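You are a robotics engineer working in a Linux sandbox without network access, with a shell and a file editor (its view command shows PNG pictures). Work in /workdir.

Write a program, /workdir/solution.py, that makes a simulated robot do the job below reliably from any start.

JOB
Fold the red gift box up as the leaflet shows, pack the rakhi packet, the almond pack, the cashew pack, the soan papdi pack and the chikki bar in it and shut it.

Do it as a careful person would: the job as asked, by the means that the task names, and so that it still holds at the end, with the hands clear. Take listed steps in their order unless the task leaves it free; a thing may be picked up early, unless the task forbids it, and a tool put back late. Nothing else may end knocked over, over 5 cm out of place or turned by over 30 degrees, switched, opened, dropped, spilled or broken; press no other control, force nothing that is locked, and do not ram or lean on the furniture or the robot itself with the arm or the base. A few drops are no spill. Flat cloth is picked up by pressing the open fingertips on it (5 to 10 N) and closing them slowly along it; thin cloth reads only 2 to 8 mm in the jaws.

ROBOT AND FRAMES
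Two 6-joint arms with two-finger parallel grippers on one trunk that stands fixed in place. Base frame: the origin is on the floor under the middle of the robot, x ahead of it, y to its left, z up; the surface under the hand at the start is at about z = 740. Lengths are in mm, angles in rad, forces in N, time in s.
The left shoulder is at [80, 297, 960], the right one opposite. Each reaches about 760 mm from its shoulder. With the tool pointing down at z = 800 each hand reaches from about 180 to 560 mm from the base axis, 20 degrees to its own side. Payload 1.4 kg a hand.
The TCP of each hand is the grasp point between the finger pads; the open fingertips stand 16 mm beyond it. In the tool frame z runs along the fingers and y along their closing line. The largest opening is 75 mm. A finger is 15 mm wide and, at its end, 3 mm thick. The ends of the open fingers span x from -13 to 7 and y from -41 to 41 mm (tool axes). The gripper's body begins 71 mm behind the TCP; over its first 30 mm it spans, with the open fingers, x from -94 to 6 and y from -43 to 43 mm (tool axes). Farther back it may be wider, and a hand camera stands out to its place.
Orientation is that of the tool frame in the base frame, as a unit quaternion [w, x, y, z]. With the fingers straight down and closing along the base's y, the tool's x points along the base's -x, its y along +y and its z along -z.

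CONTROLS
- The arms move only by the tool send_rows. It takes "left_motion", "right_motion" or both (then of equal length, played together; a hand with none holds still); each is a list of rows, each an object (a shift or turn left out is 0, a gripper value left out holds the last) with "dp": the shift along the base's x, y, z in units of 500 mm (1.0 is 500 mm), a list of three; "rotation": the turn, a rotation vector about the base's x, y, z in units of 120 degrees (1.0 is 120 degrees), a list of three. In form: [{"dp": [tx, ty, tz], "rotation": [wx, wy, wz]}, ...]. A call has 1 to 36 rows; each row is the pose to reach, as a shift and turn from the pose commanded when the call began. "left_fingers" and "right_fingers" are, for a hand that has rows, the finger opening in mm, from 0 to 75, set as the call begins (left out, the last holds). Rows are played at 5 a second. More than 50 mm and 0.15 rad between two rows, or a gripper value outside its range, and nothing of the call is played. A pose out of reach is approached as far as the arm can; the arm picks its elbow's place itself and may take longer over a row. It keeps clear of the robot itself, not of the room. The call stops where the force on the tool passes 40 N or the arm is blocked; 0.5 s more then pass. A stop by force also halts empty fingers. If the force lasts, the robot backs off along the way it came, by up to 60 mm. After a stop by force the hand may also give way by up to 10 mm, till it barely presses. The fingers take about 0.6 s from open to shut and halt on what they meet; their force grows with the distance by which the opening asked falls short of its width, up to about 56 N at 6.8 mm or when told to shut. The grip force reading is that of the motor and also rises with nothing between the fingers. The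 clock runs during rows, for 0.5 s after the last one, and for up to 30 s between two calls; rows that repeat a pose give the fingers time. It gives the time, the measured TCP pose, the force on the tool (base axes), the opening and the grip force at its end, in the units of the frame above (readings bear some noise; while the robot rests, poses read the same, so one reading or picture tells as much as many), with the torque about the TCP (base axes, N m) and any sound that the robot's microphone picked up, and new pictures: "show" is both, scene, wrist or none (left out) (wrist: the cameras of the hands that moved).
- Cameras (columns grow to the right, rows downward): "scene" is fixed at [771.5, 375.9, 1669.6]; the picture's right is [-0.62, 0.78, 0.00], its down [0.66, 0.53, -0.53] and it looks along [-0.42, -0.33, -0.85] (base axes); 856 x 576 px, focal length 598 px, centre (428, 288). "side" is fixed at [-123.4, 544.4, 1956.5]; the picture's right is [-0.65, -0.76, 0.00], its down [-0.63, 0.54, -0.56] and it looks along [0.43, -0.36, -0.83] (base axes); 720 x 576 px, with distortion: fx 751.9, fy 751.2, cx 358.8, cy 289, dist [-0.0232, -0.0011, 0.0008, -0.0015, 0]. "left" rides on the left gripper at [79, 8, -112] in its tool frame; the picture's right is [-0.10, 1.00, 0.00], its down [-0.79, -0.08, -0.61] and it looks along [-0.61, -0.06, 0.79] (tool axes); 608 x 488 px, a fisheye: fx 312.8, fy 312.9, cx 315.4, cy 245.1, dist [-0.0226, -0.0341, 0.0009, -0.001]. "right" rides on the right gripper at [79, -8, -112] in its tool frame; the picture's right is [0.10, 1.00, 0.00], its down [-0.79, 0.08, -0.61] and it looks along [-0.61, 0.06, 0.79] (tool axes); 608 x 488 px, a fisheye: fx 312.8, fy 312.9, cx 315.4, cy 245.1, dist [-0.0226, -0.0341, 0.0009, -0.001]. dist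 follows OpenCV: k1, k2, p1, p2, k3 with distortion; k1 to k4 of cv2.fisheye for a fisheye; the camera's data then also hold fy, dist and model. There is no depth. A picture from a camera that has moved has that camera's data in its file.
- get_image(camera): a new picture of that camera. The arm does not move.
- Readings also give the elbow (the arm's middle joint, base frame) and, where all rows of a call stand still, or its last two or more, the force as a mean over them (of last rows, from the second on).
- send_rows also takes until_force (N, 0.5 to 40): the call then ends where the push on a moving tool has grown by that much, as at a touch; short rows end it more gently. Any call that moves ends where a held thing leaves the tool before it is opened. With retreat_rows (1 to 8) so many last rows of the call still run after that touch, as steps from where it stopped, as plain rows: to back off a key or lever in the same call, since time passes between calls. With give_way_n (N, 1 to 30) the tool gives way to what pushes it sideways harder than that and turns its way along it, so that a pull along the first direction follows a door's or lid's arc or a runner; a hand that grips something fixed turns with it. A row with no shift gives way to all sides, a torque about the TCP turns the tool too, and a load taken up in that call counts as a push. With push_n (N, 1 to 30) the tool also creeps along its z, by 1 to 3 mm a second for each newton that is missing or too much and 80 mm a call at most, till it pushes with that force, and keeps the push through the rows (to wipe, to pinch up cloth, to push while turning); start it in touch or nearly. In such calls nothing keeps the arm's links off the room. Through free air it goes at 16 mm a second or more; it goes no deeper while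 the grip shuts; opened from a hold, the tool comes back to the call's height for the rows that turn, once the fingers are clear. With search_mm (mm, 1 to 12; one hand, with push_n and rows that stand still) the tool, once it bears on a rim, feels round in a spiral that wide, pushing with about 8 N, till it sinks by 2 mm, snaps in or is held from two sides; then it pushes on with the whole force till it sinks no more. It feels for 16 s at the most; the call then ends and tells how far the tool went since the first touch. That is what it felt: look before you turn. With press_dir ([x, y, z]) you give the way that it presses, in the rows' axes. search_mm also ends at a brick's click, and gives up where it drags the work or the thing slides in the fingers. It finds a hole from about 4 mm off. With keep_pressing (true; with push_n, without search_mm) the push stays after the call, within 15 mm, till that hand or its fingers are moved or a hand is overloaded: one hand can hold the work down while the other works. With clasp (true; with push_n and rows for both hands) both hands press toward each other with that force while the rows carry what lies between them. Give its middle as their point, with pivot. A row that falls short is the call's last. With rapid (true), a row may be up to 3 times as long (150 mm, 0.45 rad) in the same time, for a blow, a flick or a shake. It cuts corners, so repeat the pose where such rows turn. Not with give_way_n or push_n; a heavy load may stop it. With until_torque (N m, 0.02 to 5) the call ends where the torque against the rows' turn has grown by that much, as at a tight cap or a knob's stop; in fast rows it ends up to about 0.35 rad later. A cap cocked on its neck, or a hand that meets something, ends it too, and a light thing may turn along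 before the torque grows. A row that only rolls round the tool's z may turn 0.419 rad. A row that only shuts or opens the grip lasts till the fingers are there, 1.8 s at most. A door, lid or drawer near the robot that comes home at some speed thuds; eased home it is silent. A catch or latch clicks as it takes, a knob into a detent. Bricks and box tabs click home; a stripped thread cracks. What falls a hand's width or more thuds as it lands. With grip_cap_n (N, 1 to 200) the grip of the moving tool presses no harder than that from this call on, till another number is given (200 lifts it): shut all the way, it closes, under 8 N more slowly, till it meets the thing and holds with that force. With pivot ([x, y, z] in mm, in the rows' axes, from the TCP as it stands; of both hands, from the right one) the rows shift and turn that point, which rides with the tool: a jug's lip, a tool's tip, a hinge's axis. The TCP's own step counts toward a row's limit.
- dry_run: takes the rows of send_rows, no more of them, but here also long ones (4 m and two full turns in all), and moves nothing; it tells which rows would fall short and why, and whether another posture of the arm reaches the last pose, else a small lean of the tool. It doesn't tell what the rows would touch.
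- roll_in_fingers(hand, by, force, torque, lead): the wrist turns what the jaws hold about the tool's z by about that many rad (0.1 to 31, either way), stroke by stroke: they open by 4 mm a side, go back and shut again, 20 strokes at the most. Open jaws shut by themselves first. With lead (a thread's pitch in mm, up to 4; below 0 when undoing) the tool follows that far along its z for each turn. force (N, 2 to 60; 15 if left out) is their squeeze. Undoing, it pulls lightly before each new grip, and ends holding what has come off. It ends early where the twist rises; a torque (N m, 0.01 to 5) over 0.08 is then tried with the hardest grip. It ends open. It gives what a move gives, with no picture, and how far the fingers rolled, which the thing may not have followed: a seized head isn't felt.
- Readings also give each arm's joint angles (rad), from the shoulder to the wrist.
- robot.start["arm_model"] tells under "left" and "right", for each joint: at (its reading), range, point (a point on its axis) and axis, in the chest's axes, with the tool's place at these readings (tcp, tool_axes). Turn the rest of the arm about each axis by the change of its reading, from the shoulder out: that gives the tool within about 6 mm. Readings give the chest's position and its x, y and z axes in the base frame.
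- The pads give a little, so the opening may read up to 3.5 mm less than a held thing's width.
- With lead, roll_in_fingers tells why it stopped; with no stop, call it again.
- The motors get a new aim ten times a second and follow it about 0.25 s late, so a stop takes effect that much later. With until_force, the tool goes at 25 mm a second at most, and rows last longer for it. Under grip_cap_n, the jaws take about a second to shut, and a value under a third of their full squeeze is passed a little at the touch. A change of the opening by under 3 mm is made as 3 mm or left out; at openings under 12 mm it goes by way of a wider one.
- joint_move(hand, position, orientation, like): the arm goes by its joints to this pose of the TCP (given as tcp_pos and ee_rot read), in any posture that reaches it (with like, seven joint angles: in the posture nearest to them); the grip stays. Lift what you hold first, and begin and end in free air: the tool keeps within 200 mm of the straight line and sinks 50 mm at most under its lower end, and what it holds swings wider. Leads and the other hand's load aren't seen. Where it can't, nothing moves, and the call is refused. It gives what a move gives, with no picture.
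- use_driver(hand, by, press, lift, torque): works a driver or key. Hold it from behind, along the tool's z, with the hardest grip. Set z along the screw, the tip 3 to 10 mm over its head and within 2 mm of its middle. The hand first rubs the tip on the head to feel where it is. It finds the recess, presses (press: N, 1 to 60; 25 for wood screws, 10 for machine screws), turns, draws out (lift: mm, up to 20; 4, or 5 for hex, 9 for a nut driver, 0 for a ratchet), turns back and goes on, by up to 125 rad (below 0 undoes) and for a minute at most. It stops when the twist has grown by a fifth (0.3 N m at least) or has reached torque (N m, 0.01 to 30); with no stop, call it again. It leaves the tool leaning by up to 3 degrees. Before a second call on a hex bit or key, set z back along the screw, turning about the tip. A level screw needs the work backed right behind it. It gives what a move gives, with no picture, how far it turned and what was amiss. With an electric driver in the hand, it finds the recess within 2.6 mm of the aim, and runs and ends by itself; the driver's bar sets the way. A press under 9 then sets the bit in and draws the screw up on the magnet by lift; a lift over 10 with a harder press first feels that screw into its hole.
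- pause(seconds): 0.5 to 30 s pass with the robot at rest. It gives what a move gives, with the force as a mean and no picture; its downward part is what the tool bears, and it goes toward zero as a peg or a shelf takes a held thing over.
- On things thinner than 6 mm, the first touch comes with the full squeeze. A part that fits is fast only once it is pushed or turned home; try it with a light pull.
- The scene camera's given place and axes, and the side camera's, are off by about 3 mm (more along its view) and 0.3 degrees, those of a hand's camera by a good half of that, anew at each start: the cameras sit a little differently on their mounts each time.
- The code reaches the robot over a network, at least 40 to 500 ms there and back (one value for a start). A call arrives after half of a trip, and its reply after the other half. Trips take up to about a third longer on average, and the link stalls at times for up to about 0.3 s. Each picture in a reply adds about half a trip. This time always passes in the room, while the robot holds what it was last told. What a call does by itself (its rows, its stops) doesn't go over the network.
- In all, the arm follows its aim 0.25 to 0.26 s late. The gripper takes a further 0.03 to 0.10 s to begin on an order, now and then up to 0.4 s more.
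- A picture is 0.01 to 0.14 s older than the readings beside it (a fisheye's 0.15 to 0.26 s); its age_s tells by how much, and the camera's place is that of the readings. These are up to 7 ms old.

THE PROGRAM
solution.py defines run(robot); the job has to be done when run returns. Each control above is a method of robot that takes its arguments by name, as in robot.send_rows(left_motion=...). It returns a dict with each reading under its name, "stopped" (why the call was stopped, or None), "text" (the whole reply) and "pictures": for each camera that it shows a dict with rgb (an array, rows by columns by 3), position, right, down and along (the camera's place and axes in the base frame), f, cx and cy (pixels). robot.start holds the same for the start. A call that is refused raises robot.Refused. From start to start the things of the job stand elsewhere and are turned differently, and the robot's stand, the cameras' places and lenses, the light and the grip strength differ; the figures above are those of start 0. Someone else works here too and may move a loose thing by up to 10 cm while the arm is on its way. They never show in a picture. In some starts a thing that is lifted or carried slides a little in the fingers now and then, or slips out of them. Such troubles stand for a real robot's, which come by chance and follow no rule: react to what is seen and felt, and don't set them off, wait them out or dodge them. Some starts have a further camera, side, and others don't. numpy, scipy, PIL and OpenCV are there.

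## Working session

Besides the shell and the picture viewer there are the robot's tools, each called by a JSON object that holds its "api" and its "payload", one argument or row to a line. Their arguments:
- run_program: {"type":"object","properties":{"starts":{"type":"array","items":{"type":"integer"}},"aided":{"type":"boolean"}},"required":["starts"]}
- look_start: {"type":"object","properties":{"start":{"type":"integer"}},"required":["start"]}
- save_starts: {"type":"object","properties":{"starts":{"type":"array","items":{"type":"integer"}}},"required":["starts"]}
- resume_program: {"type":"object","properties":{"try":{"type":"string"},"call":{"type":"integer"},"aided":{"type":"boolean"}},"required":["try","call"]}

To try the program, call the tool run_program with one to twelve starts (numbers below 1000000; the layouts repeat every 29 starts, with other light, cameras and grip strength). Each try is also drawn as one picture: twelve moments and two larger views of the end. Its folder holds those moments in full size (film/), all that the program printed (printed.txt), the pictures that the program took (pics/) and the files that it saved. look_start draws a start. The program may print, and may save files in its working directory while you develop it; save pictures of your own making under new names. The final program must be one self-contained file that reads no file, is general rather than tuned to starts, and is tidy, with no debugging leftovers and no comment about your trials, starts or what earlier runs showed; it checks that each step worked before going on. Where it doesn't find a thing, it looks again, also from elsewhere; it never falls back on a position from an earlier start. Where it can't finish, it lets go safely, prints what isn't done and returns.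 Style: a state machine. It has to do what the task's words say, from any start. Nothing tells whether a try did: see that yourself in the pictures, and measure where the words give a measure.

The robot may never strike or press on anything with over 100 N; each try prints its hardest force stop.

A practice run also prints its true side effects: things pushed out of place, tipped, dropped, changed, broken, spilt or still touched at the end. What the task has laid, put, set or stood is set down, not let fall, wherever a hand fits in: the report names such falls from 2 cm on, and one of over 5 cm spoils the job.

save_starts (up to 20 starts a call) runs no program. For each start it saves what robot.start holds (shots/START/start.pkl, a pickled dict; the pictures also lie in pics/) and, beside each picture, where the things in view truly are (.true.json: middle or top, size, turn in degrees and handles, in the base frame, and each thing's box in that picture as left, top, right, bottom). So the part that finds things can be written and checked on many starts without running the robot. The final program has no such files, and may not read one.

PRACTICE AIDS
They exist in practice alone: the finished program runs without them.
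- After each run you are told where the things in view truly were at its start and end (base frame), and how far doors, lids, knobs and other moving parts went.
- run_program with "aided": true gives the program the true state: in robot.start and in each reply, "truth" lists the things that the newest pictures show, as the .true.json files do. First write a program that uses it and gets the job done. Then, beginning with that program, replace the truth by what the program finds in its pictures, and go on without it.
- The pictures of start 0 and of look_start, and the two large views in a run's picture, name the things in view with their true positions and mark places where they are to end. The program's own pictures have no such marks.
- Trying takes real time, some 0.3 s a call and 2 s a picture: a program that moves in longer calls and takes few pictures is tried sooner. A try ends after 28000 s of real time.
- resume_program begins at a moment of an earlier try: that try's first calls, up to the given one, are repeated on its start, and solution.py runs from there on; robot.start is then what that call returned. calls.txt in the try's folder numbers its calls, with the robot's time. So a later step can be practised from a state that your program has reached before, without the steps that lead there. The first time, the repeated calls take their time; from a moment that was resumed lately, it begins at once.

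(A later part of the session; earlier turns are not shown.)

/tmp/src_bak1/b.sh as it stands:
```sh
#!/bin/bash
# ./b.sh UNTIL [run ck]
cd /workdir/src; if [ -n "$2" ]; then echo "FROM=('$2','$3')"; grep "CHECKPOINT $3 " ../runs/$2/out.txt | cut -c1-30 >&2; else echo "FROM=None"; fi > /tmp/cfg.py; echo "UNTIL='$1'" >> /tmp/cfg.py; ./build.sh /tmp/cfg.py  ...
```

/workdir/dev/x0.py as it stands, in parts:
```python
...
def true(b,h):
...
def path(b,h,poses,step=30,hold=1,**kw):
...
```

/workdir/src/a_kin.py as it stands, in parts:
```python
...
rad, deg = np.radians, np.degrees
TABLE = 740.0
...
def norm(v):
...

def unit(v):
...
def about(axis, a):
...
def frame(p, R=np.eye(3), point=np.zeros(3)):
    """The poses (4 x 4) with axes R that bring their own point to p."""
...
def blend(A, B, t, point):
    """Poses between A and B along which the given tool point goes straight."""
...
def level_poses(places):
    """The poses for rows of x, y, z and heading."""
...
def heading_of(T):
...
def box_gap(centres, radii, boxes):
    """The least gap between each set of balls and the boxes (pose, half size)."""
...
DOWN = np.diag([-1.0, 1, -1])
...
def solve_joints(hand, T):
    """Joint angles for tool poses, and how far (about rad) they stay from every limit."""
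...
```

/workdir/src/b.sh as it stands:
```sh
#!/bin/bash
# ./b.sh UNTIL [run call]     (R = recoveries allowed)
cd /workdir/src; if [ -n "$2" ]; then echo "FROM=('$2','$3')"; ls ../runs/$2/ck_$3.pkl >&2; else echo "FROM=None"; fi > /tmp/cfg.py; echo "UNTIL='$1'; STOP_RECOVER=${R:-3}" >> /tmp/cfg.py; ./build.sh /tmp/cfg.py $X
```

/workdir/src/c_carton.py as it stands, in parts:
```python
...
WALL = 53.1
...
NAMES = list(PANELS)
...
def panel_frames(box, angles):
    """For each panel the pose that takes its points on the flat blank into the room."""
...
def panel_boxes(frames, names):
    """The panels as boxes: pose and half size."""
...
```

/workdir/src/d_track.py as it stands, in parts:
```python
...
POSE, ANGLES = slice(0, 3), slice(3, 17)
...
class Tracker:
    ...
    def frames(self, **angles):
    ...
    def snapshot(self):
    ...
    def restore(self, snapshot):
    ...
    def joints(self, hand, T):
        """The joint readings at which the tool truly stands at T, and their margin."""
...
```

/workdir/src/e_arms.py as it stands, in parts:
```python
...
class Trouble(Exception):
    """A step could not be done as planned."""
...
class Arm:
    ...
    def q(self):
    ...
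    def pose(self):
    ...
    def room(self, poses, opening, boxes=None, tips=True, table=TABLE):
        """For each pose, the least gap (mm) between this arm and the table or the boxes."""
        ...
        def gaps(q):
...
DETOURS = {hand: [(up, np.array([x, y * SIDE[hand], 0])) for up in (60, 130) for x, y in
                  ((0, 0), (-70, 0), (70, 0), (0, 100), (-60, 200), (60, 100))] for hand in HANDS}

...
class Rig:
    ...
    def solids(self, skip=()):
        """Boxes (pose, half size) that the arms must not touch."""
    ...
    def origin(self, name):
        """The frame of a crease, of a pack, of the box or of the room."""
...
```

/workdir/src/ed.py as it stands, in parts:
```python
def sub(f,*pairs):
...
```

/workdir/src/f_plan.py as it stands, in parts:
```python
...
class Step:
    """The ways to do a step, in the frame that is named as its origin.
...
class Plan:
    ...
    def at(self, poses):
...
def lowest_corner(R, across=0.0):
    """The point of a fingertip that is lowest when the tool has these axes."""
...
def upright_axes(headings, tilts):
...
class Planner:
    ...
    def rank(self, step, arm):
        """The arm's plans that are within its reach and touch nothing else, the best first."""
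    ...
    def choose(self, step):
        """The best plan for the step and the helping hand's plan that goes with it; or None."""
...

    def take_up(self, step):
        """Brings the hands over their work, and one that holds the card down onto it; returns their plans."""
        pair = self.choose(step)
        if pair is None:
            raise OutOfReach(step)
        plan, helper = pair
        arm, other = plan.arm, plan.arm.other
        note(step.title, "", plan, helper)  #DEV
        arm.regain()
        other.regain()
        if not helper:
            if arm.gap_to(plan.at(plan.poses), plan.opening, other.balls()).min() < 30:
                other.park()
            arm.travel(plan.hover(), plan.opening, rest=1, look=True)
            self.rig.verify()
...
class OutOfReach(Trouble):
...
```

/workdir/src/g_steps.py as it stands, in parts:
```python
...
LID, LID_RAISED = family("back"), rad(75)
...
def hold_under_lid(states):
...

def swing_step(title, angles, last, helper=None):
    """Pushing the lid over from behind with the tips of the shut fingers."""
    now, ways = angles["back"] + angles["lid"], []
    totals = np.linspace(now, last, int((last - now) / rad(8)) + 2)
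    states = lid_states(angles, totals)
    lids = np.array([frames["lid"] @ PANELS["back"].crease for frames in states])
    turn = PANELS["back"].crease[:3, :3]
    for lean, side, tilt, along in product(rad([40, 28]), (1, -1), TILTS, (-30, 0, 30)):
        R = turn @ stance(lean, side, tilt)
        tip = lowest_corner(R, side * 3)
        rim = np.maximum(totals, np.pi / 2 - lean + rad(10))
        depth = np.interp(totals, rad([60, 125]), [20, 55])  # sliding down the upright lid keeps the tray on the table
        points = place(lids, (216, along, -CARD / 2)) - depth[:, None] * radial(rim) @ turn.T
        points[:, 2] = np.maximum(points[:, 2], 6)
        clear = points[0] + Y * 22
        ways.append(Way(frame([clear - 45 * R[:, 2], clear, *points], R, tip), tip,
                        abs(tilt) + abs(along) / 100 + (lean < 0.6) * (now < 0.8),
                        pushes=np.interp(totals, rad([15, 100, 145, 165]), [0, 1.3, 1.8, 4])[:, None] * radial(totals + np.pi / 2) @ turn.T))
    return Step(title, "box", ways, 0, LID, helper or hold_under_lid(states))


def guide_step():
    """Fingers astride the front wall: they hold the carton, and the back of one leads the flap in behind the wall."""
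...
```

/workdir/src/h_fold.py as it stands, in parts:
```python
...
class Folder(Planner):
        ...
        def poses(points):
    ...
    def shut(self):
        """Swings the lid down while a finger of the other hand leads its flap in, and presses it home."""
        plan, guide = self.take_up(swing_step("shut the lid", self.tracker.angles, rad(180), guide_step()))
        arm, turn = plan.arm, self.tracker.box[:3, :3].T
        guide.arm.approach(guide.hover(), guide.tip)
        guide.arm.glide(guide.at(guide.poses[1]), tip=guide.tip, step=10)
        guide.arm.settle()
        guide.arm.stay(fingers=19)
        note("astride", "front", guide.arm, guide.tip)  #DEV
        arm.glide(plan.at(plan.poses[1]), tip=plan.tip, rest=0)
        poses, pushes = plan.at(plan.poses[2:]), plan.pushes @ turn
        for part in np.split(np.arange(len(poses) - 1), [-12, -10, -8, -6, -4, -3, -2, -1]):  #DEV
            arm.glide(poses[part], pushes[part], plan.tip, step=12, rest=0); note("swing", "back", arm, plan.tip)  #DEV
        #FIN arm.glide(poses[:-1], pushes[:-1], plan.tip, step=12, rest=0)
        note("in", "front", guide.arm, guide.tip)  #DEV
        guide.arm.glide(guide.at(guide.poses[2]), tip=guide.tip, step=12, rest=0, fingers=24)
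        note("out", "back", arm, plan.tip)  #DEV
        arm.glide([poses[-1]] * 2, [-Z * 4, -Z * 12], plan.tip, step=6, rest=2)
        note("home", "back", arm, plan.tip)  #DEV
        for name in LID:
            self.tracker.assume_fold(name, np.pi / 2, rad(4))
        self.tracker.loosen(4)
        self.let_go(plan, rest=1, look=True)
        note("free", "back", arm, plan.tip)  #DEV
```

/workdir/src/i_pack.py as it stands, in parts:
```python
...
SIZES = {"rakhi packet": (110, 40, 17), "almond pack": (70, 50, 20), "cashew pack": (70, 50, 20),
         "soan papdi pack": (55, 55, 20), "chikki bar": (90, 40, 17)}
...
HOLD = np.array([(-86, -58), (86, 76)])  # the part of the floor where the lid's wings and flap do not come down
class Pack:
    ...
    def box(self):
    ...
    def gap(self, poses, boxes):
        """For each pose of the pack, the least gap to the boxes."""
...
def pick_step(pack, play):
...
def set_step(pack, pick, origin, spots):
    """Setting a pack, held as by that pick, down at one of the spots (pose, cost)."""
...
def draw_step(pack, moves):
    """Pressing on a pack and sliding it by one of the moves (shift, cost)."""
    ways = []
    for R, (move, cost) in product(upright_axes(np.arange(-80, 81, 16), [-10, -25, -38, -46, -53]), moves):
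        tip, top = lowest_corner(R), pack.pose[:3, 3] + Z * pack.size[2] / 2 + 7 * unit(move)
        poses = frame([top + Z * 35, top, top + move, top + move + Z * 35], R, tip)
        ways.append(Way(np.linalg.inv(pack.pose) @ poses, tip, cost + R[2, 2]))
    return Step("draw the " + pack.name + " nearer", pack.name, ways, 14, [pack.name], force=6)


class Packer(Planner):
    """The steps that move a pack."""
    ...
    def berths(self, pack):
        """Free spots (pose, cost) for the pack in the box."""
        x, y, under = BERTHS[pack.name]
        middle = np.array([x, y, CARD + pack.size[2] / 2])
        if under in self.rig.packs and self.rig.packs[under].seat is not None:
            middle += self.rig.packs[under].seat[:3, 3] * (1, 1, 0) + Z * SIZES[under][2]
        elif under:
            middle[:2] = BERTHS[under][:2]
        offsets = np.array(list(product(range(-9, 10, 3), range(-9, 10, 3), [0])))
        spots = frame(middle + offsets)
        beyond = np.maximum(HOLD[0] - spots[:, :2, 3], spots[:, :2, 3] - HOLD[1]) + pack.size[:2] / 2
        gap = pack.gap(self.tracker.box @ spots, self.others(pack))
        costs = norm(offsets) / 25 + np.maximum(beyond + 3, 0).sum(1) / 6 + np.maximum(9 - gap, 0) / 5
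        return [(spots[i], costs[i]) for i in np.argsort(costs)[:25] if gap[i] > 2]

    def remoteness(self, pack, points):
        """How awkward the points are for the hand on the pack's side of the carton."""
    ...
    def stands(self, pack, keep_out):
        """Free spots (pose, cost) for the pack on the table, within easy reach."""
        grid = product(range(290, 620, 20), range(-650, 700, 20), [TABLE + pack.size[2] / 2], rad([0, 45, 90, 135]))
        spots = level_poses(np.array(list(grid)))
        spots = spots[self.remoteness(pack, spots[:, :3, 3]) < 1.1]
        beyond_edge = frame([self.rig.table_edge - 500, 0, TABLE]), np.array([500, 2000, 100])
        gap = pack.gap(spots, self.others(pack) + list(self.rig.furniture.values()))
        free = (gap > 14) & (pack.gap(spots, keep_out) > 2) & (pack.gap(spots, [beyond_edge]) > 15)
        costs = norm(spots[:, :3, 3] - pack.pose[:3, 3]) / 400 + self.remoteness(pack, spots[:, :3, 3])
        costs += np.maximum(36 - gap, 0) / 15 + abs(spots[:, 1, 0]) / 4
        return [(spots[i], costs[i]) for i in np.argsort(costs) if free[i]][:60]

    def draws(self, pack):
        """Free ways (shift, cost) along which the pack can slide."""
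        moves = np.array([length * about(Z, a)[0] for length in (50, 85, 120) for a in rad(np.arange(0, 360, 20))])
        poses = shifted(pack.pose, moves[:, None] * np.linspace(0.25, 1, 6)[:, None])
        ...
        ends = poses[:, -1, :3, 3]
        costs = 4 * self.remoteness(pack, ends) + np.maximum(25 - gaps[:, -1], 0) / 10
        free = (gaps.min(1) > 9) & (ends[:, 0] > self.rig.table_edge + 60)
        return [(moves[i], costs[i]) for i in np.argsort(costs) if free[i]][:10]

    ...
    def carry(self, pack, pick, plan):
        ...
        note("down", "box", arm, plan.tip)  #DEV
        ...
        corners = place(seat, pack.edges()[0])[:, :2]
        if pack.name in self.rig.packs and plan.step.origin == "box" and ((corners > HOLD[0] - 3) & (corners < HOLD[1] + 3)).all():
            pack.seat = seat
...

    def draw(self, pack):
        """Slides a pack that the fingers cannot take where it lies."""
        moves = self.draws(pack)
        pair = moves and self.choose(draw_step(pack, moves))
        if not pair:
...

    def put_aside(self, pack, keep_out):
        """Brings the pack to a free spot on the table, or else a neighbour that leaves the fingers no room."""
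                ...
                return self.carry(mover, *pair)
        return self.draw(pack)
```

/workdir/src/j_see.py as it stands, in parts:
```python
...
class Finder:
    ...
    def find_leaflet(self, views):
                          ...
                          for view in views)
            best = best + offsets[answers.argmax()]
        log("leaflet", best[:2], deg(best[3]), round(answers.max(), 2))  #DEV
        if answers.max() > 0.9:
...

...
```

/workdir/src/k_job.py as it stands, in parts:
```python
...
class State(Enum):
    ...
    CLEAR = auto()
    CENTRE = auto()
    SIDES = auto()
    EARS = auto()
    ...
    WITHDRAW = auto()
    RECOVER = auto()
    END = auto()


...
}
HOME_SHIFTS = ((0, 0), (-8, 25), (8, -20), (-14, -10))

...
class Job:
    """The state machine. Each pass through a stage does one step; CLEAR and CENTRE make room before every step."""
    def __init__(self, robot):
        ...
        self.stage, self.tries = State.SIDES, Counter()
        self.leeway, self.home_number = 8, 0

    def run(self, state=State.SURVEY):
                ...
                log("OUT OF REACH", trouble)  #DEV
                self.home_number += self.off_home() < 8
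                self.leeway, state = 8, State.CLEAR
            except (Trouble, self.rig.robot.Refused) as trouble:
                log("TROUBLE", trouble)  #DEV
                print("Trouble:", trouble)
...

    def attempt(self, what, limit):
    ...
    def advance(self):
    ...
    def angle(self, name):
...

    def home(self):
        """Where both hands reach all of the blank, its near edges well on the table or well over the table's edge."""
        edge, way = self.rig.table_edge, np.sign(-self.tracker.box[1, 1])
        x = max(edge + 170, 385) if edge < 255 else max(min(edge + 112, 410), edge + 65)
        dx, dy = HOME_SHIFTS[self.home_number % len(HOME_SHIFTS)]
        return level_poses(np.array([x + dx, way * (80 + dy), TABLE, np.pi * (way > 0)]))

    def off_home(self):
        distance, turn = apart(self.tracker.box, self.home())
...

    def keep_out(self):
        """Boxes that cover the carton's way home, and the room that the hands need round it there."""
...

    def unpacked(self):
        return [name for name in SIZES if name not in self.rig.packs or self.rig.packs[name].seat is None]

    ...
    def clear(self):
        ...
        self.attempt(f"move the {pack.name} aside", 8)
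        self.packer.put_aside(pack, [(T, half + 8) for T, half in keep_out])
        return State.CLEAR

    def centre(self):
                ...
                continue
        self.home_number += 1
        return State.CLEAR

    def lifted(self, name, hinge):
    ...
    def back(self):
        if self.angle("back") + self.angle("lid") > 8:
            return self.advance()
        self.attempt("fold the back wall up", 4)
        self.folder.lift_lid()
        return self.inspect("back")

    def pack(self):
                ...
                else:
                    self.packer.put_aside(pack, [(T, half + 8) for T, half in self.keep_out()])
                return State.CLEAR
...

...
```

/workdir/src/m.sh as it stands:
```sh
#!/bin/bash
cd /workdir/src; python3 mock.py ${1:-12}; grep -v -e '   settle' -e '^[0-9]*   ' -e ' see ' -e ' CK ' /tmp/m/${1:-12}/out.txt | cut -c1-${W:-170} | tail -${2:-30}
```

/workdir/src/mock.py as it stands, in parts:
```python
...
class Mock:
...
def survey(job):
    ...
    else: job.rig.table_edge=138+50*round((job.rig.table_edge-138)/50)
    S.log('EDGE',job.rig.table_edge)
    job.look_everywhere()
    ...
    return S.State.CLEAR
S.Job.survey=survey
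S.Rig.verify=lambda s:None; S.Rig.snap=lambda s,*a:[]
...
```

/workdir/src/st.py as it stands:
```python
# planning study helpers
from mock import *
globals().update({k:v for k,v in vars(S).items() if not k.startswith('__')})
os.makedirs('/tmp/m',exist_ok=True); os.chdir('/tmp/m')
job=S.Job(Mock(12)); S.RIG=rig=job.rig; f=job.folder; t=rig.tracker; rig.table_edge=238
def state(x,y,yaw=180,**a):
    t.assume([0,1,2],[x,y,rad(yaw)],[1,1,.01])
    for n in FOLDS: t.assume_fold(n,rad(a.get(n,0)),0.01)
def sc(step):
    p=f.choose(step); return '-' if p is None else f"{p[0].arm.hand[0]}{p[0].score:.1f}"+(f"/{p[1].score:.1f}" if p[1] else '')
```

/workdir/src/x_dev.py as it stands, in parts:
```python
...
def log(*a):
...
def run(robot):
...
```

```bash
cd /workdir/src && python3 - <<'EOF'
from ed import sub
sub('k_job.py',
'HOME_SHIFTS = ((0, 0), (-8, 25), (8, -20), (-14, -10))',
'HOME_SHIFTS = list(product((0, -12, 12), (0, -25, 25, 55, 85), (0, -3, 3)))  # x, y (mm) and heading (degrees)',
'self.leeway, self.home_number = 8, 0','self.leeway, self.home_shift = 8, HOME_SHIFTS[0]',
('                self.home_number += self.off_home() < 8','            except (Trouble, self.rig.robot.Refused) as trouble:\n                log("TROUBLE"'),
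'''                self.awkward, state = trouble.step, State.RELOCATE
''',
'    CENTRE = auto()\n','    CENTRE = auto()\n',
'    RECOVER = auto()\n','    RELOCATE = auto()\n    RECOVER = auto()\n',
('    def home(self):','    def off_home'),
'''    def home(self):
        """Where both hands reach all of the blank, its near edges well on the table or well over the table's edge."""
        edge, way = self.rig.table_edge, np.sign(-self.tracker.box[1, 1])
        x = max(edge + 170, 388) if edge < 255 else max(min(edge + 112, 408), edge + 65)
        dx, dy, turn = self.home_shift
        return level_poses(np.array([x + dx, way * (26 + dy), TABLE, np.pi * (way > 0) + way * rad(1.5 + turn)]))

''',
'''        self.home_number += 1
        return State.CLEAR
''','''        raise Trouble("the hands cannot get at the carton to slide it")

    def relocate(self):
        """Chooses a new home for the carton, where the hands can do the step that was out of their reach."""
        self.attempt("find a place to " + self.awkward.title, 5)
        before, scores = self.tracker.snapshot(), {}
        for self.home_shift in HOME_SHIFTS:
            self.tracker.restore(before)
            home = self.home()
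            self.tracker.x[POSE] = *home[:2, 3], heading_of(home)
            pair = self.folder.choose(self.awkward)
            scores[self.home_shift] = pair[0].score if pair else -9
            scores[self.home_shift] -= norm(np.divide(self.home_shift, (60, 90, 15))) + self.tries[self.awkward.title, self.home_shift]
        self.tracker.restore(before)
        self.leeway, self.home_shift = 8, max(scores, key=scores.get)
        self.tries[self.awkward.title, self.home_shift] += 1
        log("relocate", self.home_shift, round(scores[self.home_shift], 2))  #DEV
        return State.CLEAR
''',
'''        if self.angle("back") + self.angle("lid") > 8:
            return self.advance()
''','''        if self.angle("back") + self.angle("lid") > 8:
            self.folder.require(shut_step(self.tracker.angles))  # the carton is slid while it is still empty
            return self.advance()
''',
'self.leeway, self.home_shift = 8, HOME_SHIFTS[0]','self.leeway, self.home_shift, self.awkward = 8, HOME_SHIFTS[0], None')
sub('f_plan.py',
'''    def take_up(self, step):
        """Brings the hands over their work, and one that holds the card down onto it; returns their plans."""
        pair = self.choose(step)
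        if pair is None:
            raise OutOfReach(step)
        plan, helper = pair
''','''    def require(self, step):
        pair = self.choose(step)
        if pair is None:
            raise OutOfReach(step)
        return pair

    def take_up(self, step):
        """Brings the hands over their work, and one that holds the card down onto it; returns their plans."""
        pair = plan, helper = self.require(step)
''')
sub('g_steps.py',
'def swing_step(title, angles, last, helper=None):','def shut_step(angles):',
'totals = np.linspace(now, last, int((last - now) / rad(8)) + 2)','totals = np.linspace(now, np.pi, int((np.pi - now) / rad(8)) + 2)',
'return Step(title, "box", ways, 0, LID, helper or hold_under_lid(states))','return Step("shut the lid", "box", ways, 0, LID, guide_step())')
sub('h_fold.py','swing_step("shut the lid", self.tracker.angles, rad(180), guide_step())','shut_step(self.tracker.angles)')
EOF
cat ed.py; sed -n '/def run(self/,/def attempt/p' k_job.py; ./b.sh END && W=110 ./m.sh 12 70
```

```text
def sub(f,*pairs):
    s=open(f).read()
    for a,b in zip(pairs[::2],pairs[1::2]):
        if isinstance(a,tuple): i=s.index(a[0]); j=s.index(a[1],i); s=s[:i]+b+s[j:]
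        else: assert a in s,(f,a); s=s.replace(a,b)
    open(f,'w').write(s)
    def run(self, state=State.SURVEY):
        while state is not State.END:
            try:
                state = passing(self, state)  #DEV
                state = getattr(self, state.name.lower())()
            except OutOfReach as trouble:
                log("OUT OF REACH", trouble)  #DEV
                self.awkward, state = trouble.step, State.RELOCATE
            except (Trouble, self.rig.robot.Refused) as trouble:
                log("TROUBLE", trouble)  #DEV
                print("Trouble:", trouble)
                state = State.RECOVER
            except GiveUp as reason:
                log("GIVE UP", reason)  #DEV
                print("Giving up:", reason)
                state = State.WITHDRAW

    def attempt(self, what, limit):
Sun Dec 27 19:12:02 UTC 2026
Giving up: could not move the chikki bar aside
Not done: folding the sides up, folding the ears in, folding the front wall, locking the front wall, folding the wings and the flap, folding the back wall, shutting the lid, packing the rakhi packet, packing the almond pack, packing the cashew pack, packing the soan papdi pack, packing the chikki bar
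cpu 4
0 leaflet [675.  112.2] -6.87549354156988 2.39
0 table 244.0 1.58
0 wall -440.0 1.28
0 EDGE 238
6 t=13 DRAW THE CHIKKI BAR NEARER  right score 1.58 at [ 44. 421.  33.] z [0.17, 0.0, -0.98] x [-1.0, -0.0, -0
11 t=23 DRAW THE CHIKKI BAR NEARER  right score 2.25 at [114. 408.  33.] z [0.17, 0.0, -0.98] x [-1.0, -0.0, -
16 t=32 DRAW THE CHIKKI BAR NEARER  right score 1.63 at [ 44. 421.  33.] z [0.17, 0.0, -0.98] x [-1.0, -0.0, -
21 t=41 DRAW THE CHIKKI BAR NEARER  right score 2.25 at [114. 408.  33.] z [0.17, 0.0, -0.98] x [-1.0, -0.0, -
26 t=50 DRAW THE CHIKKI BAR NEARER  right score 1.63 at [ 44. 421.  33.] z [0.17, 0.0, -0.98] x [-1.0, -0.0, -
31 t=59 DRAW THE CHIKKI BAR NEARER  right score 2.25 at [114. 408.  33.] z [0.17, 0.0, -0.98] x [-1.0, -0.0, -
36 t=68 DRAW THE CHIKKI BAR NEARER  right score 1.63 at [ 44. 421.  33.] z [0.17, 0.0, -0.98] x [-1.0, -0.0, -
41 t=77 DRAW THE CHIKKI BAR NEARER  right score 2.25 at [114. 408.  33.] z [0.17, 0.0, -0.98] x [-1.0, -0.0, -
46 GIVE UP could not move the chikki bar aside
50 END SIDES t 91.2 {'look': 1, 'move the chikki bar aside': 9}
```

```bash
cd /workdir/src && python3 - <<'EOF'
from ed import sub
sub('k_job.py',
('    def keep_out(self):','    def unpacked'),
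'''    def keep_out(self, spare=0):
        """Boxes that cover the carton's way home, and the room that the fingers need round it there."""
        way = blend(self.home(), self.tracker.box, np.linspace(0, 1, 7), np.zeros(3))
        if self.off_home() < self.leeway:
            way = way[-1:]
        return [(T, half + (14 if i else 24) + spare) for i, box in enumerate(way)
                for T, half in panel_boxes(panel_frames(box, self.tracker.angles), NAMES)]

''',
'self.packer.put_aside(pack, [(T, half + 8) for T, half in keep_out])','self.packer.put_aside(pack, self.keep_out(10))',
'self.packer.put_aside(pack, [(T, half + 8) for T, half in self.keep_out()])','self.packer.put_aside(pack, self.keep_out(10))')
sub('i_pack.py',
'range(290, 620, 20)','range(250, 660, 20)',
'def draws(self, pack):','def draws(self, pack, keep_out):',
'costs = 4 * self.remoteness(pack, ends) + np.maximum(25 - gaps[:, -1], 0) / 10','costs = 4 * self.remoteness(pack, ends) + np.maximum(25 - gaps[:, -1], 0) / 10\n        costs += 2 * (pack.gap(poses[:, -1], keep_out) < 2)',
'def draw(self, pack):','def draw(self, pack, keep_out):','self.draws(pack)','self.draws(pack, keep_out)','self.draw(pack)','self.draw(pack, keep_out)')
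EOF
cat > ma.sh <<'EOF'
#!/bin/bash
# mock on many layouts; prints a digest
cd /workdir/src; echo ${@:-$(seq 0 28)} | tr ' ' '\n' | OMP_NUM_THREADS=1 OPENBLAS_NUM_THREADS=1 xargs -P2 -I{} sh -c 'python3 mock.py {} > /tmp/m/p{}.txt 2>&1'
for n in ${@:-$(seq 0 28)}; do python3 digest.py /tmp/m/$n/out.txt $n; grep -A30 Traceback /tmp/m/p$n.txt | tail -4; done
EOF
cat > digest.py <<'EOF'
import sys,re
out=[]
AB={'RAKHI PACKET':'R','ALMOND PACK':'A','CASHEW PACK':'C','SOAN PAPDI PACK':'S','CHIKKI BAR':'K'}
for l in open(sys.argv[1]):
    m=re.match(r'\d+ t=\d+ ([A-Z+\- ]+?)  (l|r)\w+ score (\S+)',l)
    if m:
        t=m[1]
        for k,v in AB.items(): t=t.replace(k,v)
        if t.startswith('SET'): continue
        t=t.replace('PICK UP THE ','^').replace('DRAW THE ','draw').replace(' NEARER','').replace('PRY UP THE ','p').replace('FOLD THE EAR ','').replace('FOLD THE ','f').replace('SLIDE THE BLANK','slide').replace('SLIDE THE CARTON','drag').replace('PINCH THE ','s').replace('TUCK IN THE FRONT','tuck').replace('CLICK THE TABS HOME','click').replace('BACK WALL UP','B').replace('SHUT THE LID','shut').replace('SIDE','S').replace('WING','W').replace('INNER','I').replace('FLAP','F').replace('FRONT','Fr').replace('FORE','e').replace('AFT','a')
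        out.append(t+(m[2] if t[0] in '^d' else '')+('!' if float(m[3])<-.6 else ''))
    elif re.match(r'\d+ (OUT OF|TROUBLE|GIVE|relocate|EDGE|wall|STOP|gone|HEARD (?!.*click))',l): out.append('['+l.split(' ',1)[1].strip().replace('OUT OF REACH the hands cannot get there to','OOR')[:70]+']')
    elif ' END ' in l: out.append(' '.join(l.split()[1:5]))
s=' '.join(out)
for std in('pI pS- fS- pS+ fS+','pI pS- fS- fS+'): s=s.replace(std,'SIDES')
s=s.replace('e- a- e+ a+','EARS').replace('fFr tuck click','FRONT').replace('pW- fW- pW+ fW+ pF fF','FLAPS').replace('pW- fW- fW+ pF fF','FLAPS')
print(sys.argv[2],s)
EOF
./b.sh END && time ./ma.sh 12 0 1 2 4 7 9 20
```

```text
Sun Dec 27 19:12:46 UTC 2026bash: ./ma.sh: Permission denied

real	0m0.001s
user	0m0.001s
sys	0m0.000s
```

```bash
cd /workdir/src && chmod +x ma.sh && time ./ma.sh 12 0 1 2 4 7 9 20
```

```text
12 [wall -440.0 1.28] [EDGE 238] ^Kr slide SIDES EARS sS- sS+ FRONT FLAPS fB [OOR shut the lid] [relocate (0, 55, 0) 1.28] dragl ^Rl ^Al ^Cl ^Sl ^Kr shut END WITHDRAW t 666.8000000000013
0 [wall -484.0 1.08] [EDGE 188] ^Kr ^Rl ^Al slide SIDES EARS sS- sS+ FRONT FLAPS fB ^Rl ^Al ^Cl ^Sl ^Kr shut END WITHDRAW t 681.200000000001
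1 [wall -568.0 0.4] [EDGE 238] ^Rl ^Sl slide SIDES EARS sS- sS+ FRONT FLAPS fB ^Rl ^Al drawCl! ^Cl ^Sl ^Kr shut END WITHDRAW t 678.2000000000011
2 [wall -436.0 0.42] [EDGE 288] ^Kr ^Al slide slide SIDES EARS sS- sS+ FRONT FLAPS fB ^Rl ^Al ^Cl drawSl ^Sl ^Kr shut END WITHDRAW t 644.5000000000009
4 [wall -488.0 0.29] [EDGE 338] ^Cl slide slide SIDES EARS sS- sS+ FRONT FLAPS fB [TROUBLE the rakhi packet is out of reach] [TROUBLE the rakhi packet is out of reach] [TROUBLE the rakhi packet is out of reach] [TROUBLE the rakhi packet is out of reach] END PACK t 527.0000000000002
7 [wall -488.0 0.63] [EDGE 238] ^Sl ^Cl ^Kr slide SIDES EARS sS- sS+ FRONT FLAPS fB ^Rl ^Al ^Cl ^Sl ^Kr shut END WITHDRAW t 693.1000000000013
9 [wall -436.0 0.45] [EDGE 338] ^Rl slide slide SIDES EARS sS- sS+ FRONT FLAPS fB ^Rl ^Al [TROUBLE the cashew pack is out of reach] [TROUBLE the cashew pack is out of reach] [TROUBLE the cashew pack is out of reach] [TROUBLE the cashew pack is out of reach] END PACK t 562.3999999999999
20 [wall -540.0 1.47] [EDGE 288] ^Kr ^Cl ^Al ^Sl slide slide pI pS+ fS+ fS- e+ a+ e- a- sS+ sS- FRONT pW+ fW+ fW- pF fF fB ^Rl ^Al ^Cl ^Sl ^Kr shut END WITHDRAW t 677.100000000001
real	1m21.865s
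user	1m54.444s
sys	0m26.274s
```

```bash
cd /workdir/src && cat > /tmp/s3.py <<'EOF'
import sys; sys.path.insert(0,'/workdir/src')
from st import *
for n in range(29):
    m=Mock(n); print(n,' '.join(f"{k[:2]}({m.true[k]['centre'][0]:.0f},{m.true[k]['centre'][1]:.0f},{m.true[k]['yaw']%180:.0f})" for k in SIZES),[ (k,v['centre'],v.get('yaw')) for k,v in m.true.items() if k not in SIZES and 'gift box' not in k])
EOF
python3 /tmp/s3.py; grep -e leaflet /tmp/m/{4,9}/out.txt
```

```text
0 ra(285,304,147) al(398,281,14) ca(406,387,130) so(608,286,145) ch(496,-363,111) []
1 ra(337,292,88) al(432,383,160) ca(711,218,21) so(525,281,2) ch(322,-445,179) []
2 ra(525,489,156) al(557,329,178) ca(378,386,43) so(689,343,165) ch(562,-331,40) []
3 ra(327,381,61) al(468,396,22) ca(441,301,25) so(593,425,56) ch(511,-354,160) []
4 ra(768,241,76) al(418,408,159) ca(494,289,169) so(623,465,46) ch(558,-393,41) []
5 ra(273,323,95) al(575,325,75) ca(341,450,96) so(472,391,163) ch(453,-343,175) []
6 ra(563,271,84) al(342,358,127) ca(659,236,166) so(455,421,147) ch(420,-424,99) []
7 ra(364,400,22) al(496,412,179) ca(372,296,81) so(513,321,172) ch(339,-257,132) []
8 ra(543,63,50) al(413,304,106) ca(303,227,174) so(412,195,126) ch(468,-501,75) []
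9 ra(477,357,137) al(462,487,60) ca(766,411,24) so(655,414,35) ch(678,-257,119) []
10 ra(415,275,93) al(443,381,161) ca(498,270,142) so(628,300,85) ch(649,-441,69) []
11 ra(706,250,27) al(370,219,121) ca(473,288,35) so(461,400,14) ch(580,-465,11) []
12 ra(321,450,163) al(437,437,17) ca(535,453,87) so(339,312,119) ch(442,-360,66) []
13 ra(400,338,75) al(651,414,43) ca(538,356,179) so(699,310,164) ch(586,-294,106) []
14 ra(287,364,163) al(334,242,94) ca(478,216,12) so(581,120,133) ch(481,-363,55) []
15 ra(431,448,13) al(316,271,15) ca(550,387,90) so(558,271,162) ch(394,-396,37) []
16 ra(380,415,93) al(274,304,33) ca(496,343,149) so(593,172,175) ch(275,-394,21) []
17 ra(499,490,34) al(330,349,174) ca(604,381,168) so(320,506,138) ch(504,-246,13) []
18 ra(398,199,1) al(379,289,37) ca(535,354,107) so(624,193,24) ch(324,-489,7) []
19 ra(730,375,24) al(374,275,54) ca(547,347,30) so(751,206,4) ch(399,-331,23) []
20 ra(378,416,150) al(406,214,129) ca(561,291,151) so(531,171,162) ch(344,-427,124) []
21 ra(373,384,27) al(588,258,69) ca(270,233,106) so(461,223,30) ch(455,-449,18) []
22 ra(441,490,19) al(252,369,47) ca(385,390,97) so(562,386,56) ch(537,-324,92) []
23 ra(351,308,115) al(399,468,46) ca(568,379,121) so(674,282,59) ch(410,-372,13) []
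24 ra(306,361,16) al(264,252,179) ca(446,347,102) so(566,356,108) ch(476,-314,71) []
25 ra(459,185,9) al(574,237,119) ca(666,167,79) so(329,216,152) ch(425,-522,150) []
26 ra(527,368,164) al(264,294,148) ca(305,451,177) so(548,259,156) ch(422,-420,15) []
27 ra(480,473,30) al(461,369,174) ca(319,450,122) so(635,433,66) ch(432,-311,176) []
28 ra(281,432,142) al(634,272,137) ca(533,406,97) so(452,291,103) ch(373,-384,42) []
/tmp/m/4/out.txt:0 leaflet [785.  -55.6] -6.87549354156988 1.81
/tmp/m/9/out.txt:0 leaflet [845.  149.4] 2.2918311805232934 2.0
```

```bash
cd /workdir/src && cat > /tmp/s4.py <<'EOF'
import sys; sys.path.insert(0,'/workdir/src')
from st import *
arm=rig.arms[0]
for roll in (0,60,90,110,-90):
    row=[]
    for tilt in (20,32,45,53,60,68,75):
        R=DOWN@about(Y,-rad(tilt))@about(Z,rad(roll)); tip=lowest_corner(R,3*np.sign(-R[2,1]))
        xs=np.arange(600,860,2.); T=frame(np.c_[xs,0*xs+300,0*xs+757],R,tip); q,m=solve_joints('left',T); ok=m>.02
        row.append(f"{tilt}:{xs[ok].max() if ok.any() else 0:.0f}/{arm.room(T[ok][-1:],0,[])[0] if ok.any() else 0:.0f}")
    print(roll,*row)
EOF
python3 /tmp/s4.py
```

```text
0 20:622/45 32:678/44 45:730/38 53:760/18 60:782/-0 68:800/-21 75:812/-39
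60 20:644/44 32:696/41 45:746/38 53:772/35 60:790/32 68:804/22 75:812/6
90 20:666/41 32:716/38 45:762/34 53:784/31 60:798/28 68:810/22 75:812/8
110 20:680/39 32:728/36 45:772/30 53:792/26 60:804/17 68:812/1 75:812/-13
-90 20:666/41 32:716/38 45:762/34 53:784/31 60:798/28 68:810/22 75:812/8
```

```bash
cd /workdir/src && python3 - <<'EOF'
from ed import sub
sub('i_pack.py',
('    for R, (move, cost) in product(upright_axes(np.arange(-80','        poses = frame([top'),
'''    slants = [(10, 0), (25, 0), (38, 0), (46, 0), *product((44, 52, 60), (90, -90))]  # rolled, the hand reaches farther
    for heading, (tilt, roll), (move, cost) in product(range(-80, 81, 16), slants, moves):
        R = about(Z, rad(heading)) @ DOWN @ about(Y, -rad(tilt)) @ about(Z, rad(roll))
        tip = lowest_corner(R, -10 * np.clip(R[2, 1] / 0.15, -1, 1))
        top = pack.pose[:3, 3] + Z * pack.size[2] / 2 + 7 * unit(move)
''')
sub('mock.py',"    S.log('EDGE'","""    y=min(S.WALLS.get(m.n%29,-430),min(m.true[n]['centre'][1] for n in S.SIZES)-62); job.rig.furniture['wall']=S.frame([500,y-192,1000]),np.array([700,200,700]); S.log('WALL',y)
    S.log('EDGE'""","S.Job.survey=survey","S.Job.survey=survey; S.WALLS={12:-440,0:-484,1:-568,2:-436,4:-488,7:-488,9:-436,20:-540}")
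sub('digest.py','EDGE|wall','EDGE|WALL')
EOF
./b.sh END && time ./ma.sh | sed 's/ END WITHDRAW t / OK /; s/\.[0-9]*$//; s/SIDES EARS sS- sS+ FRONT FLAPS fB/FOLD/; s/\[WALL \(.*\)\] \[EDGE \([0-9]*\)\]/w\1 e\2/' | cut -c1-260
```

```text
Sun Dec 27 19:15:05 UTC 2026
0 w-484 e188 ^Kr ^Rl ^Al slide FOLD ^Rl ^Al ^Cl ^Sl ^Kr shut OK 681
1 w-568 e238 ^Rl ^Sl slide FOLD ^Rl ^Al drawCl! ^Cl ^Sl ^Kr shut OK 678
2 w-436 e288 drawKr ^Al slide slide FOLD [OOR shut the lid] [relocate (0, 55, 3) 1.25] dragl ^Rl ^Al ^Cl drawSl ^Sl drawKr ^Kr ^Kr shut OK 677
3 w-430 e238 ^Kr slide FOLD [OOR shut the lid] [relocate (0, 85, 0) 0.95] dragl ^Rl ^Al ^Cl ^Sl ^Kr shut OK 658
4 w-488 e338 ^Cl slide slide FOLD drawRl! drawRl ^Rl ^Al ^Cl ^Sl drawKr ^Kr shut OK 652
5 w-430 e238 ^Kr slide FOLD [OOR shut the lid] [relocate (0, 85, 0) 0.95] dragl ^Rl ^Al ^Cl ^Sl ^Kr shut OK 660
6 w-486.0 e238 [TROUBLE the rakhi packet is out of reach] [TROUBLE the rakhi packet is out of reach] [TROUBLE the rakhi packet is out of reach] [TROUBLE the rakhi packet is out of reach] END SIDES t 60
7 w-488 e238 ^Sl ^Cl ^Kr slide FOLD ^Rl ^Al ^Cl ^Sl ^Kr shut OK 693
8 w-563.0 e138 ^Cl ^Sl ^Rl slide FOLD ^Rl ^Al ^Cl ^Sl ^Kr shut OK 690
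9 w-436 e338 ^Rl slide slide FOLD [OOR shut the lid] [relocate (0, 55, 3) 1.25] dragl ^Rl ^Al drawCl! ^Sl drawCl ^Cl ^Sl drawKr ^Kr [TROUBLE no free way for the right arm] ^Kr [TROUBLE no free way for the right arm] ^Kr [TROUBLE no free way for the right arm] 
10 w-503.0 e338 ^Rl ^Cl slide FOLD ^Rl ^Al ^Cl ^Sl drawKr ^Kr shut OK 632
11 w-527.0 e288 ^Cl ^Al slide slide FOLD drawRl! ^Rl ^Al ^Cl ^Sl drawKr ^Kr shut OK 654
12 w-440 e238 ^Kr slide FOLD [OOR shut the lid] [relocate (0, 55, 0) 1.28] dragl ^Rl ^Al ^Cl ^Sl ^Kr shut OK 666
13 w-430 e338 ^Kr slide slide FOLD [OOR shut the lid] [relocate (0, 85, 0) 0.95] dragl ^Rl ^Al ^Cl drawSl ^Sl ^Kr shut OK 643
14 w-430 e188 ^Kr [TROUBLE no free way for the right arm] ^Al ^Cl ^Sl slide FOLD [OOR shut the lid] [relocate (0, 55, 0) 1.04] dragl ^Rl ^Al ^Cl ^Sl ^Kr [TROUBLE no free way for the right arm] ^Kr [TROUBLE no free way for the right arm] ^Kr [TROUBLE no free wa
15 w-458.0 e238 ^Al ^Sl slide slide FOLD ^Rl ^Al ^Cl ^Sl ^Kr ^Kr shut OK 693
16 w-456.0 e188 slide FOLD ^Rl ^Al ^Al ^Cl ^Sl ^Kr shut OK 644
17 w-430 e238 ^Al ^Kr slide slide FOLD [OOR shut the lid] [relocate (0, 85, 0) 0.95] dragl ^Rl ^Al ^Cl ^Sl ^Kr shut OK 696
18 w-551.0 e238 ^Al ^Rl slide FOLD ^Rl ^Al ^Cl ^Sl ^Kr shut OK 663
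19 w-430 e288 ^Kr ^Al slide FOLD [OOR shut the lid] [relocate (-12, 55, 0) 1.01] dragl drawRl! ^Rl ^Al ^Cl drawSl! ^Sl ^Kr shut OK 658
20 w-540 e288 ^Kr ^Cl ^Al ^Sl slide slide pI pS+ fS+ fS- e+ a+ e- a- sS+ sS- FRONT pW+ fW+ fW- pF fF fB ^Rl ^Al ^Cl ^Sl ^Kr shut OK 677
21 w-511.0 e188 ^Cl ^Sl slide FOLD ^Rl ^Al ^Cl ^Sl ^Kr shut OK 663
22 w-430 e188 ^Kr slide FOLD [OOR shut the lid] [relocate (0, 55, 0) 1.04] dragl ^Rl ^Al ^Al ^Al ^Al ^Al ^Al ^Al ^Al ^Cl ^Sl ^Kr shut OK 769
23 w-434.0 e288 drawKr ^Rl ^Kr slide FOLD [OOR shut the lid] [relocate (0, 55, 3) 1.18] dragl ^Rl ^Al ^Cl drawSl ^Sl ^Kr shut OK 652
24 w-430 e188 ^Cl ^Kr ^Al slide FOLD [OOR shut the lid] [relocate (0, 55, 0) 1.04] dragl ^Rl ^Al ^Cl ^Sl ^Kr shut OK 700
25 w-584.0 e288 ^Al ^Sl ^Rl slide slide FOLD ^Rl ^Al drawCl ^Cl ^Sl drawKr ^Kr shut OK 674
26 w-482.0 e188 slide FOLD ^Rl ^Al ^Al ^Cl ^Sl ^Kr shut OK 643
27 w-430 e238 ^Kr slide FOLD [OOR shut the lid] [relocate (0, 85, 0) 0.95] dragl ^Rl ^Al ^Cl ^Sl ^Kr shut OK 663
28 w-446.0 e188 ^Kr ^Sl slide FOLD ^Rl ^Al ^Cl ^Sl ^Kr ^Kr shut OK 683
real	3m45.743s
user	6m3.831s
sys	1m14.608s
```

```bash
cd /workdir/src && grep -e leaflet /tmp/m/6/out.txt; grep -h -B3 -m1 TROUBLE /tmp/m/{14,9}/out.txt | cut -c1-200; grep -e PLACED /tmp/m/{22,15}/out.txt | cut -c1-160 | head -14; cat > /tmp/s5.py <<'EOF'
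import sys; sys.path.insert(0,'/workdir/src')
from mock import *
os.chdir('/tmp/m')
def draw(self,pack,keep):
    st=self.stands(pack,keep); print('stands',len(st),[ (s[0][:2,3].round().tolist()) for s in st[:5]],'draws',len(self.draws(pack,keep)))
    for play in(24,11):
        step=S.pick_step(pack,play); arm=self.arms[0]; poses=self.rig.origin(step.origin)@step.poses; q,m=self.tracker.joints('left',poses)
        print(m.min(1)*100, arm.room(poses,step.opening,self.rig.solids(step.touches)).min(1))
    sys.exit()
S.Packer.draw=draw
S.run(Mock(6))
EOF
python3 /tmp/s5.py
```

```text
0 leaflet [505.   60.6] -4.583662361046586 1.13
7   seen [-0.1 -0.  35. ] aim [-0.1 -0.  35. ] w 64.0 g 0 F [0. 0. 0.]    None
8    settle right [0. 0. 0.] [ 0. -0.  0. -0.  0.  0.]
10   grip [-0.1 -0.  -5. ] aim [-0.1 -0.  -5. ] w 40.0 g 9 F [0. 0. 0.]    None
11 TROUBLE no free way for the right arm
--
305 CK PACK [408.  81.] -175 front=90 top=90 inner=90 back=15 flap=80 side+=90 fore+=90 aft+=87 wing+=97 side-=90 fore-=90 aft-=87 wing-=97
305 t=617 PICK UP THE CHIKKI BAR  right score 0.96 at [-128.  392.   19.] z [0.0, 0.0, -1.0] x [0.5, -0.9, 0.0] 
305 t=617 SET DOWN THE CHIKKI BAR  right score -0.21 at [ 8. 49. 39.] z [0.0, 0.0, -1.0] x [-1.0, -0.1, 0.0] 
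306 TROUBLE no free way for the right arm
/tmp/m/22/out.txt:17 PLACED chikki bar [ 590.  -330.   748.5] off [0. 0. 0.] seat False None
/tmp/m/22/out.txt:263 PLACED rakhi packet [389.1  38.  751.3] off [0. 0. 0.] seat [-0.  43.  11.3] None
/tmp/m/22/out.txt:274 PLACED almond pack [270. 370. 750.] off [0. 0. 0.] seat False None
/tmp/m/22/out.txt:285 PLACED almond pack [270. 370. 750.] off [0. 0. 0.] seat False None
/tmp/m/22/out.txt:296 PLACED almond pack [270. 370. 750.] off [0. 0. 0.] seat False None
/tmp/m/22/out.txt:307 PLACED almond pack [270. 370. 750.] off [0. 0. 0.] seat False None
/tmp/m/22/out.txt:318 PLACED almond pack [270. 370. 750.] off [0. 0. 0.] seat False None
/tmp/m/22/out.txt:329 PLACED almond pack [270. 370. 750.] off [0. 0. 0.] seat False None
/tmp/m/22/out.txt:340 PLACED almond pack [270. 370. 750.] off [0. 0. 0.] seat False None
/tmp/m/22/out.txt:351 PLACED almond pack [270. 370. 750.] off [0. 0. 0.] seat False None
/tmp/m/22/out.txt:362 PLACED cashew pack [346.4 104.9 752.8] off [0. 0. 0.] seat [ 41.  -25.   12.8] None
/tmp/m/22/out.txt:373 PLACED soan papdi pack [431.4 104.1 752.8] off [0. 0. 0.] seat [-44.  -22.   12.8] None
/tmp/m/22/out.txt:385 PLACED chikki bar [389.1  38.  768.3] off [0. 0. 0.] seat [-0.  43.  28.3] None
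/tmp/m/15/out.txt:17 PLACED almond pack [410. 350. 750.] off [0. 0. 0.] seat False None
stands 60 [[490.0, 330.0], [530.0, 330.0], [510.0, 330.0], [570.0, 350.0], [550.0, 330.0]] draws 0
[ 18.2  17.   16.5  13.3  12.3   5.3   4.1  14.3  17.2   8.7  17.7   0.9  14.7 -11.4] [-34.  -34.  -34.  -21.  -34.  -19.4 -36.  -11.2 -22.   -6.  -34.   -5.  -34.   -5. ]
[ 18.2  17.   16.5  13.3  12.3   5.3   4.1  14.3  17.2   8.7  17.7   0.9  14.7 -11.4] [-34.  -34.  -34.  -21.  -34.  -19.4 -36.  -11.2 -22.   -6.  -34.   -5.  -34.   -5. ]
```

```bash
cd /workdir/src && cat > /tmp/s6.py <<'EOF'
import sys; sys.path.insert(0,'/workdir/src')
from st import *
B={n:90 for n in('side+','side-','fore+','fore-','aft+','aft-','front','top','inner')}; B.update({'wing-':97,'wing+':97,'flap':80,'back':15})
rig.table_edge=188; state(388,81,181.5,**B); pk=job.packer
def T(x,y,z,a): return frame([x,y,z],about(Z,rad(a)))
p=rig.packs['almond pack']=Pack('almond pack',T(270,370,750,0))
for pose in (T(270,370,750,0),T(252,369,750,47),T(300,370,750,0),T(420,370,750,0),T(420,370,750,90),T(600,370,750,0),T(600,370,750,90)):
    p.pose=pose; out=[]
    for pick in pk.rank(pick_step(p,24),rig.arms[0])[:10]:
        r=pk.rank(set_step(p,pick,'box',pk.berths(p)),rig.arms[0]); R=pick.at(pick.poses[1])
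        out.append(f"z{R[:2,2].round(1).tolist()} {pick.score:.1f}>{r[0].score if r else -9:.1f}")
    print(pose[:2,3],round(deg(heading_of(pose))),*out)
p.pose=T(420,370,750,0); arm=rig.arms[0]
for pick in pk.rank(pick_step(p,24),arm)[:3]:
    s=set_step(p,pick,'box',pk.berths(p)[:1]); poses=t.box@s.poses; q,m=t.joints('left',poses); print(m*100,q[:,:,3].ravel(),arm.room(poses,s.opening,rig.solids(s.touches)))
EOF
python3 /tmp/s6.py
```

```text
[270. 370.] 0 z[-0.3, 0.0] 1.6>-9.0 z[-0.5, 0.0] 1.4>-9.0 z[-0.2, 0.0] -0.0>-9.0
[252. 369.] 47 z[-0.2, -0.3] 1.6>-9.0 z[-0.4, -0.4] 1.4>-9.0 z[-0.1, -0.1] -1.7>-9.0
[300. 370.] 0 z[0.0, 0.0] 1.9>0.9 z[-0.2, 0.0] 1.8>-9.0 z[-0.3, 0.0] 1.6>-9.0 z[-0.5, 0.0] 1.4>-9.0
[420. 370.] 0 z[0.0, 0.0] 1.9>0.9 z[0.2, 0.0] 1.8>1.9 z[-0.2, 0.0] 1.8>-9.0 z[0.3, 0.0] 1.6>1.8 z[0.5, 0.0] 1.3>0.9 z[-0.3, 0.0] 1.3>-9.0
[420. 370.] 90 z[0.0, 0.0] 1.9>0.9 z[0.0, 0.0] 1.9>0.9 z[-0.0, 0.2] 1.7>-9.0 z[-0.0, -0.2] 1.7>-9.0 z[0.0, -0.2] 1.7>1.9 z[0.0, 0.2] 1.7>1.9 z[-0.0, 0.3] 1.5>-9.0 z[-0.0, -0.3] 1.5>-9.0 z[0.0, 0.3] 1.5>1.8 z[0.0, -0.3] 1.4>1.8
[600. 370.] 0 z[0.3, 0.0] 1.4>1.8 z[0.5, 0.0] 1.3>0.9
[600. 370.] 90
[[-51.3 -51.3]
 [ 48.5  68.6]] [0.9 0.6 1.1 0.9] [[14.  13.4]
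 [14.   0.9]]
[[-56.1 -56.1]
 [ 73.4  94.7]] [1.1 0.9 0.8 0.6] [[14.  13.4]
 [14.  13.4]]
[[-47.6 -47.6]
 [ 20.4  34.6]] [0.6 0.4 1.3 1.1] [[14.   9. ]
 [14.  -6.1]]
```

```bash
cd /workdir/src && python3 - <<'EOF'
from ed import sub
sub('e_arms.py','((0, 0), (-70, 0), (70, 0), (0, 100), (-60, 200), (60, 100))] for','((0, 0), (-70, 0), (70, 0), (0, 100), (-60, 200), (60, 100), (0, -70), (-60, -120))] for')
sub('i_pack.py',
'costs += np.maximum(36 - gap, 0) / 15 + abs(spots[:, 1, 0]) / 4','costs += np.maximum(36 - gap, 0) / 15 + abs(spots[:, 1, 0]) / 4 + np.maximum(320 - spots[:, 0, 3], 0) / 30',
'if gap[i] > 2]','if gap[i] > 2 and beyond[i].max() <= 1]',
'((corners > HOLD[0] - 3) & (corners < HOLD[1] + 3)).all()','((corners > HOLD[0] - 7) & (corners < HOLD[1] + 7)).all()')
sub('j_see.py','''            best = best + offsets[answers.argmax()]
        log("leaflet"''','''            answers *= box_gap((best + offsets)[:, None, :3], 0, panel_boxes(self.tracker.frames(), NAMES)) > 20
            best = best + offsets[answers.argmax()]
        log("leaflet"''')
EOF
cat >> ma.sh <<'EOF'
EOF
sed -i 's/^print(sys.argv\[2\],s)/s=re.sub(r"\\[WALL (\\S+)\\] \\[EDGE (\\d+)\\]",r"w\\1 e\\2",s).replace("SIDES EARS sS- sS+ FRONT FLAPS fB","FOLD"); s=re.sub(r"END WITHDRAW t (\\d+)\\S*",r"OK \\1",s)\nprint(sys.argv[2],s[:int(sys.argv[3]) if sys.argv[3:] else 400])/' digest.py
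./b.sh END && time ./ma.sh 6 9 14 15 22 16
```

```text
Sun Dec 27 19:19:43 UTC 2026
6 w-486.0 e238 ^Rl slide FOLD ^Rl ^Al ^Cl ^Sl ^Kr ^Kr shut OK 664
9 w-436 e338 ^Rl slide slide FOLD [OOR shut the lid] [relocate (0, 55, 3) 1.25] dragl ^Rl ^Al drawCl! ^Sl drawCl ^Cl ^Sl drawKr ^Kr shut OK 680
14 w-430 e188 ^Kr ^Al ^Cl ^Sl slide FOLD [OOR shut the lid] [relocate (0, 55, 0) 1.04] dragl ^Rl ^Al ^Cl ^Sl ^Kr shut OK 714
15 w-458.0 e238 ^Al ^Sl slide slide FOLD ^Rl ^Al ^Cl ^Sl ^Kr ^Kr shut OK 692
22 w-430 e188 ^Kr slide FOLD [OOR shut the lid] [relocate (0, 55, 0) 1.04] dragl ^Rl ^Al ^Al ^Cl ^Sl ^Kr shut OK 682
16 w-456.0 e188 slide FOLD ^Rl ^Al ^Al ^Cl ^Sl ^Kr shut OK 644
real	0m46.320s
user	1m11.702s
sys	0m15.386s
```

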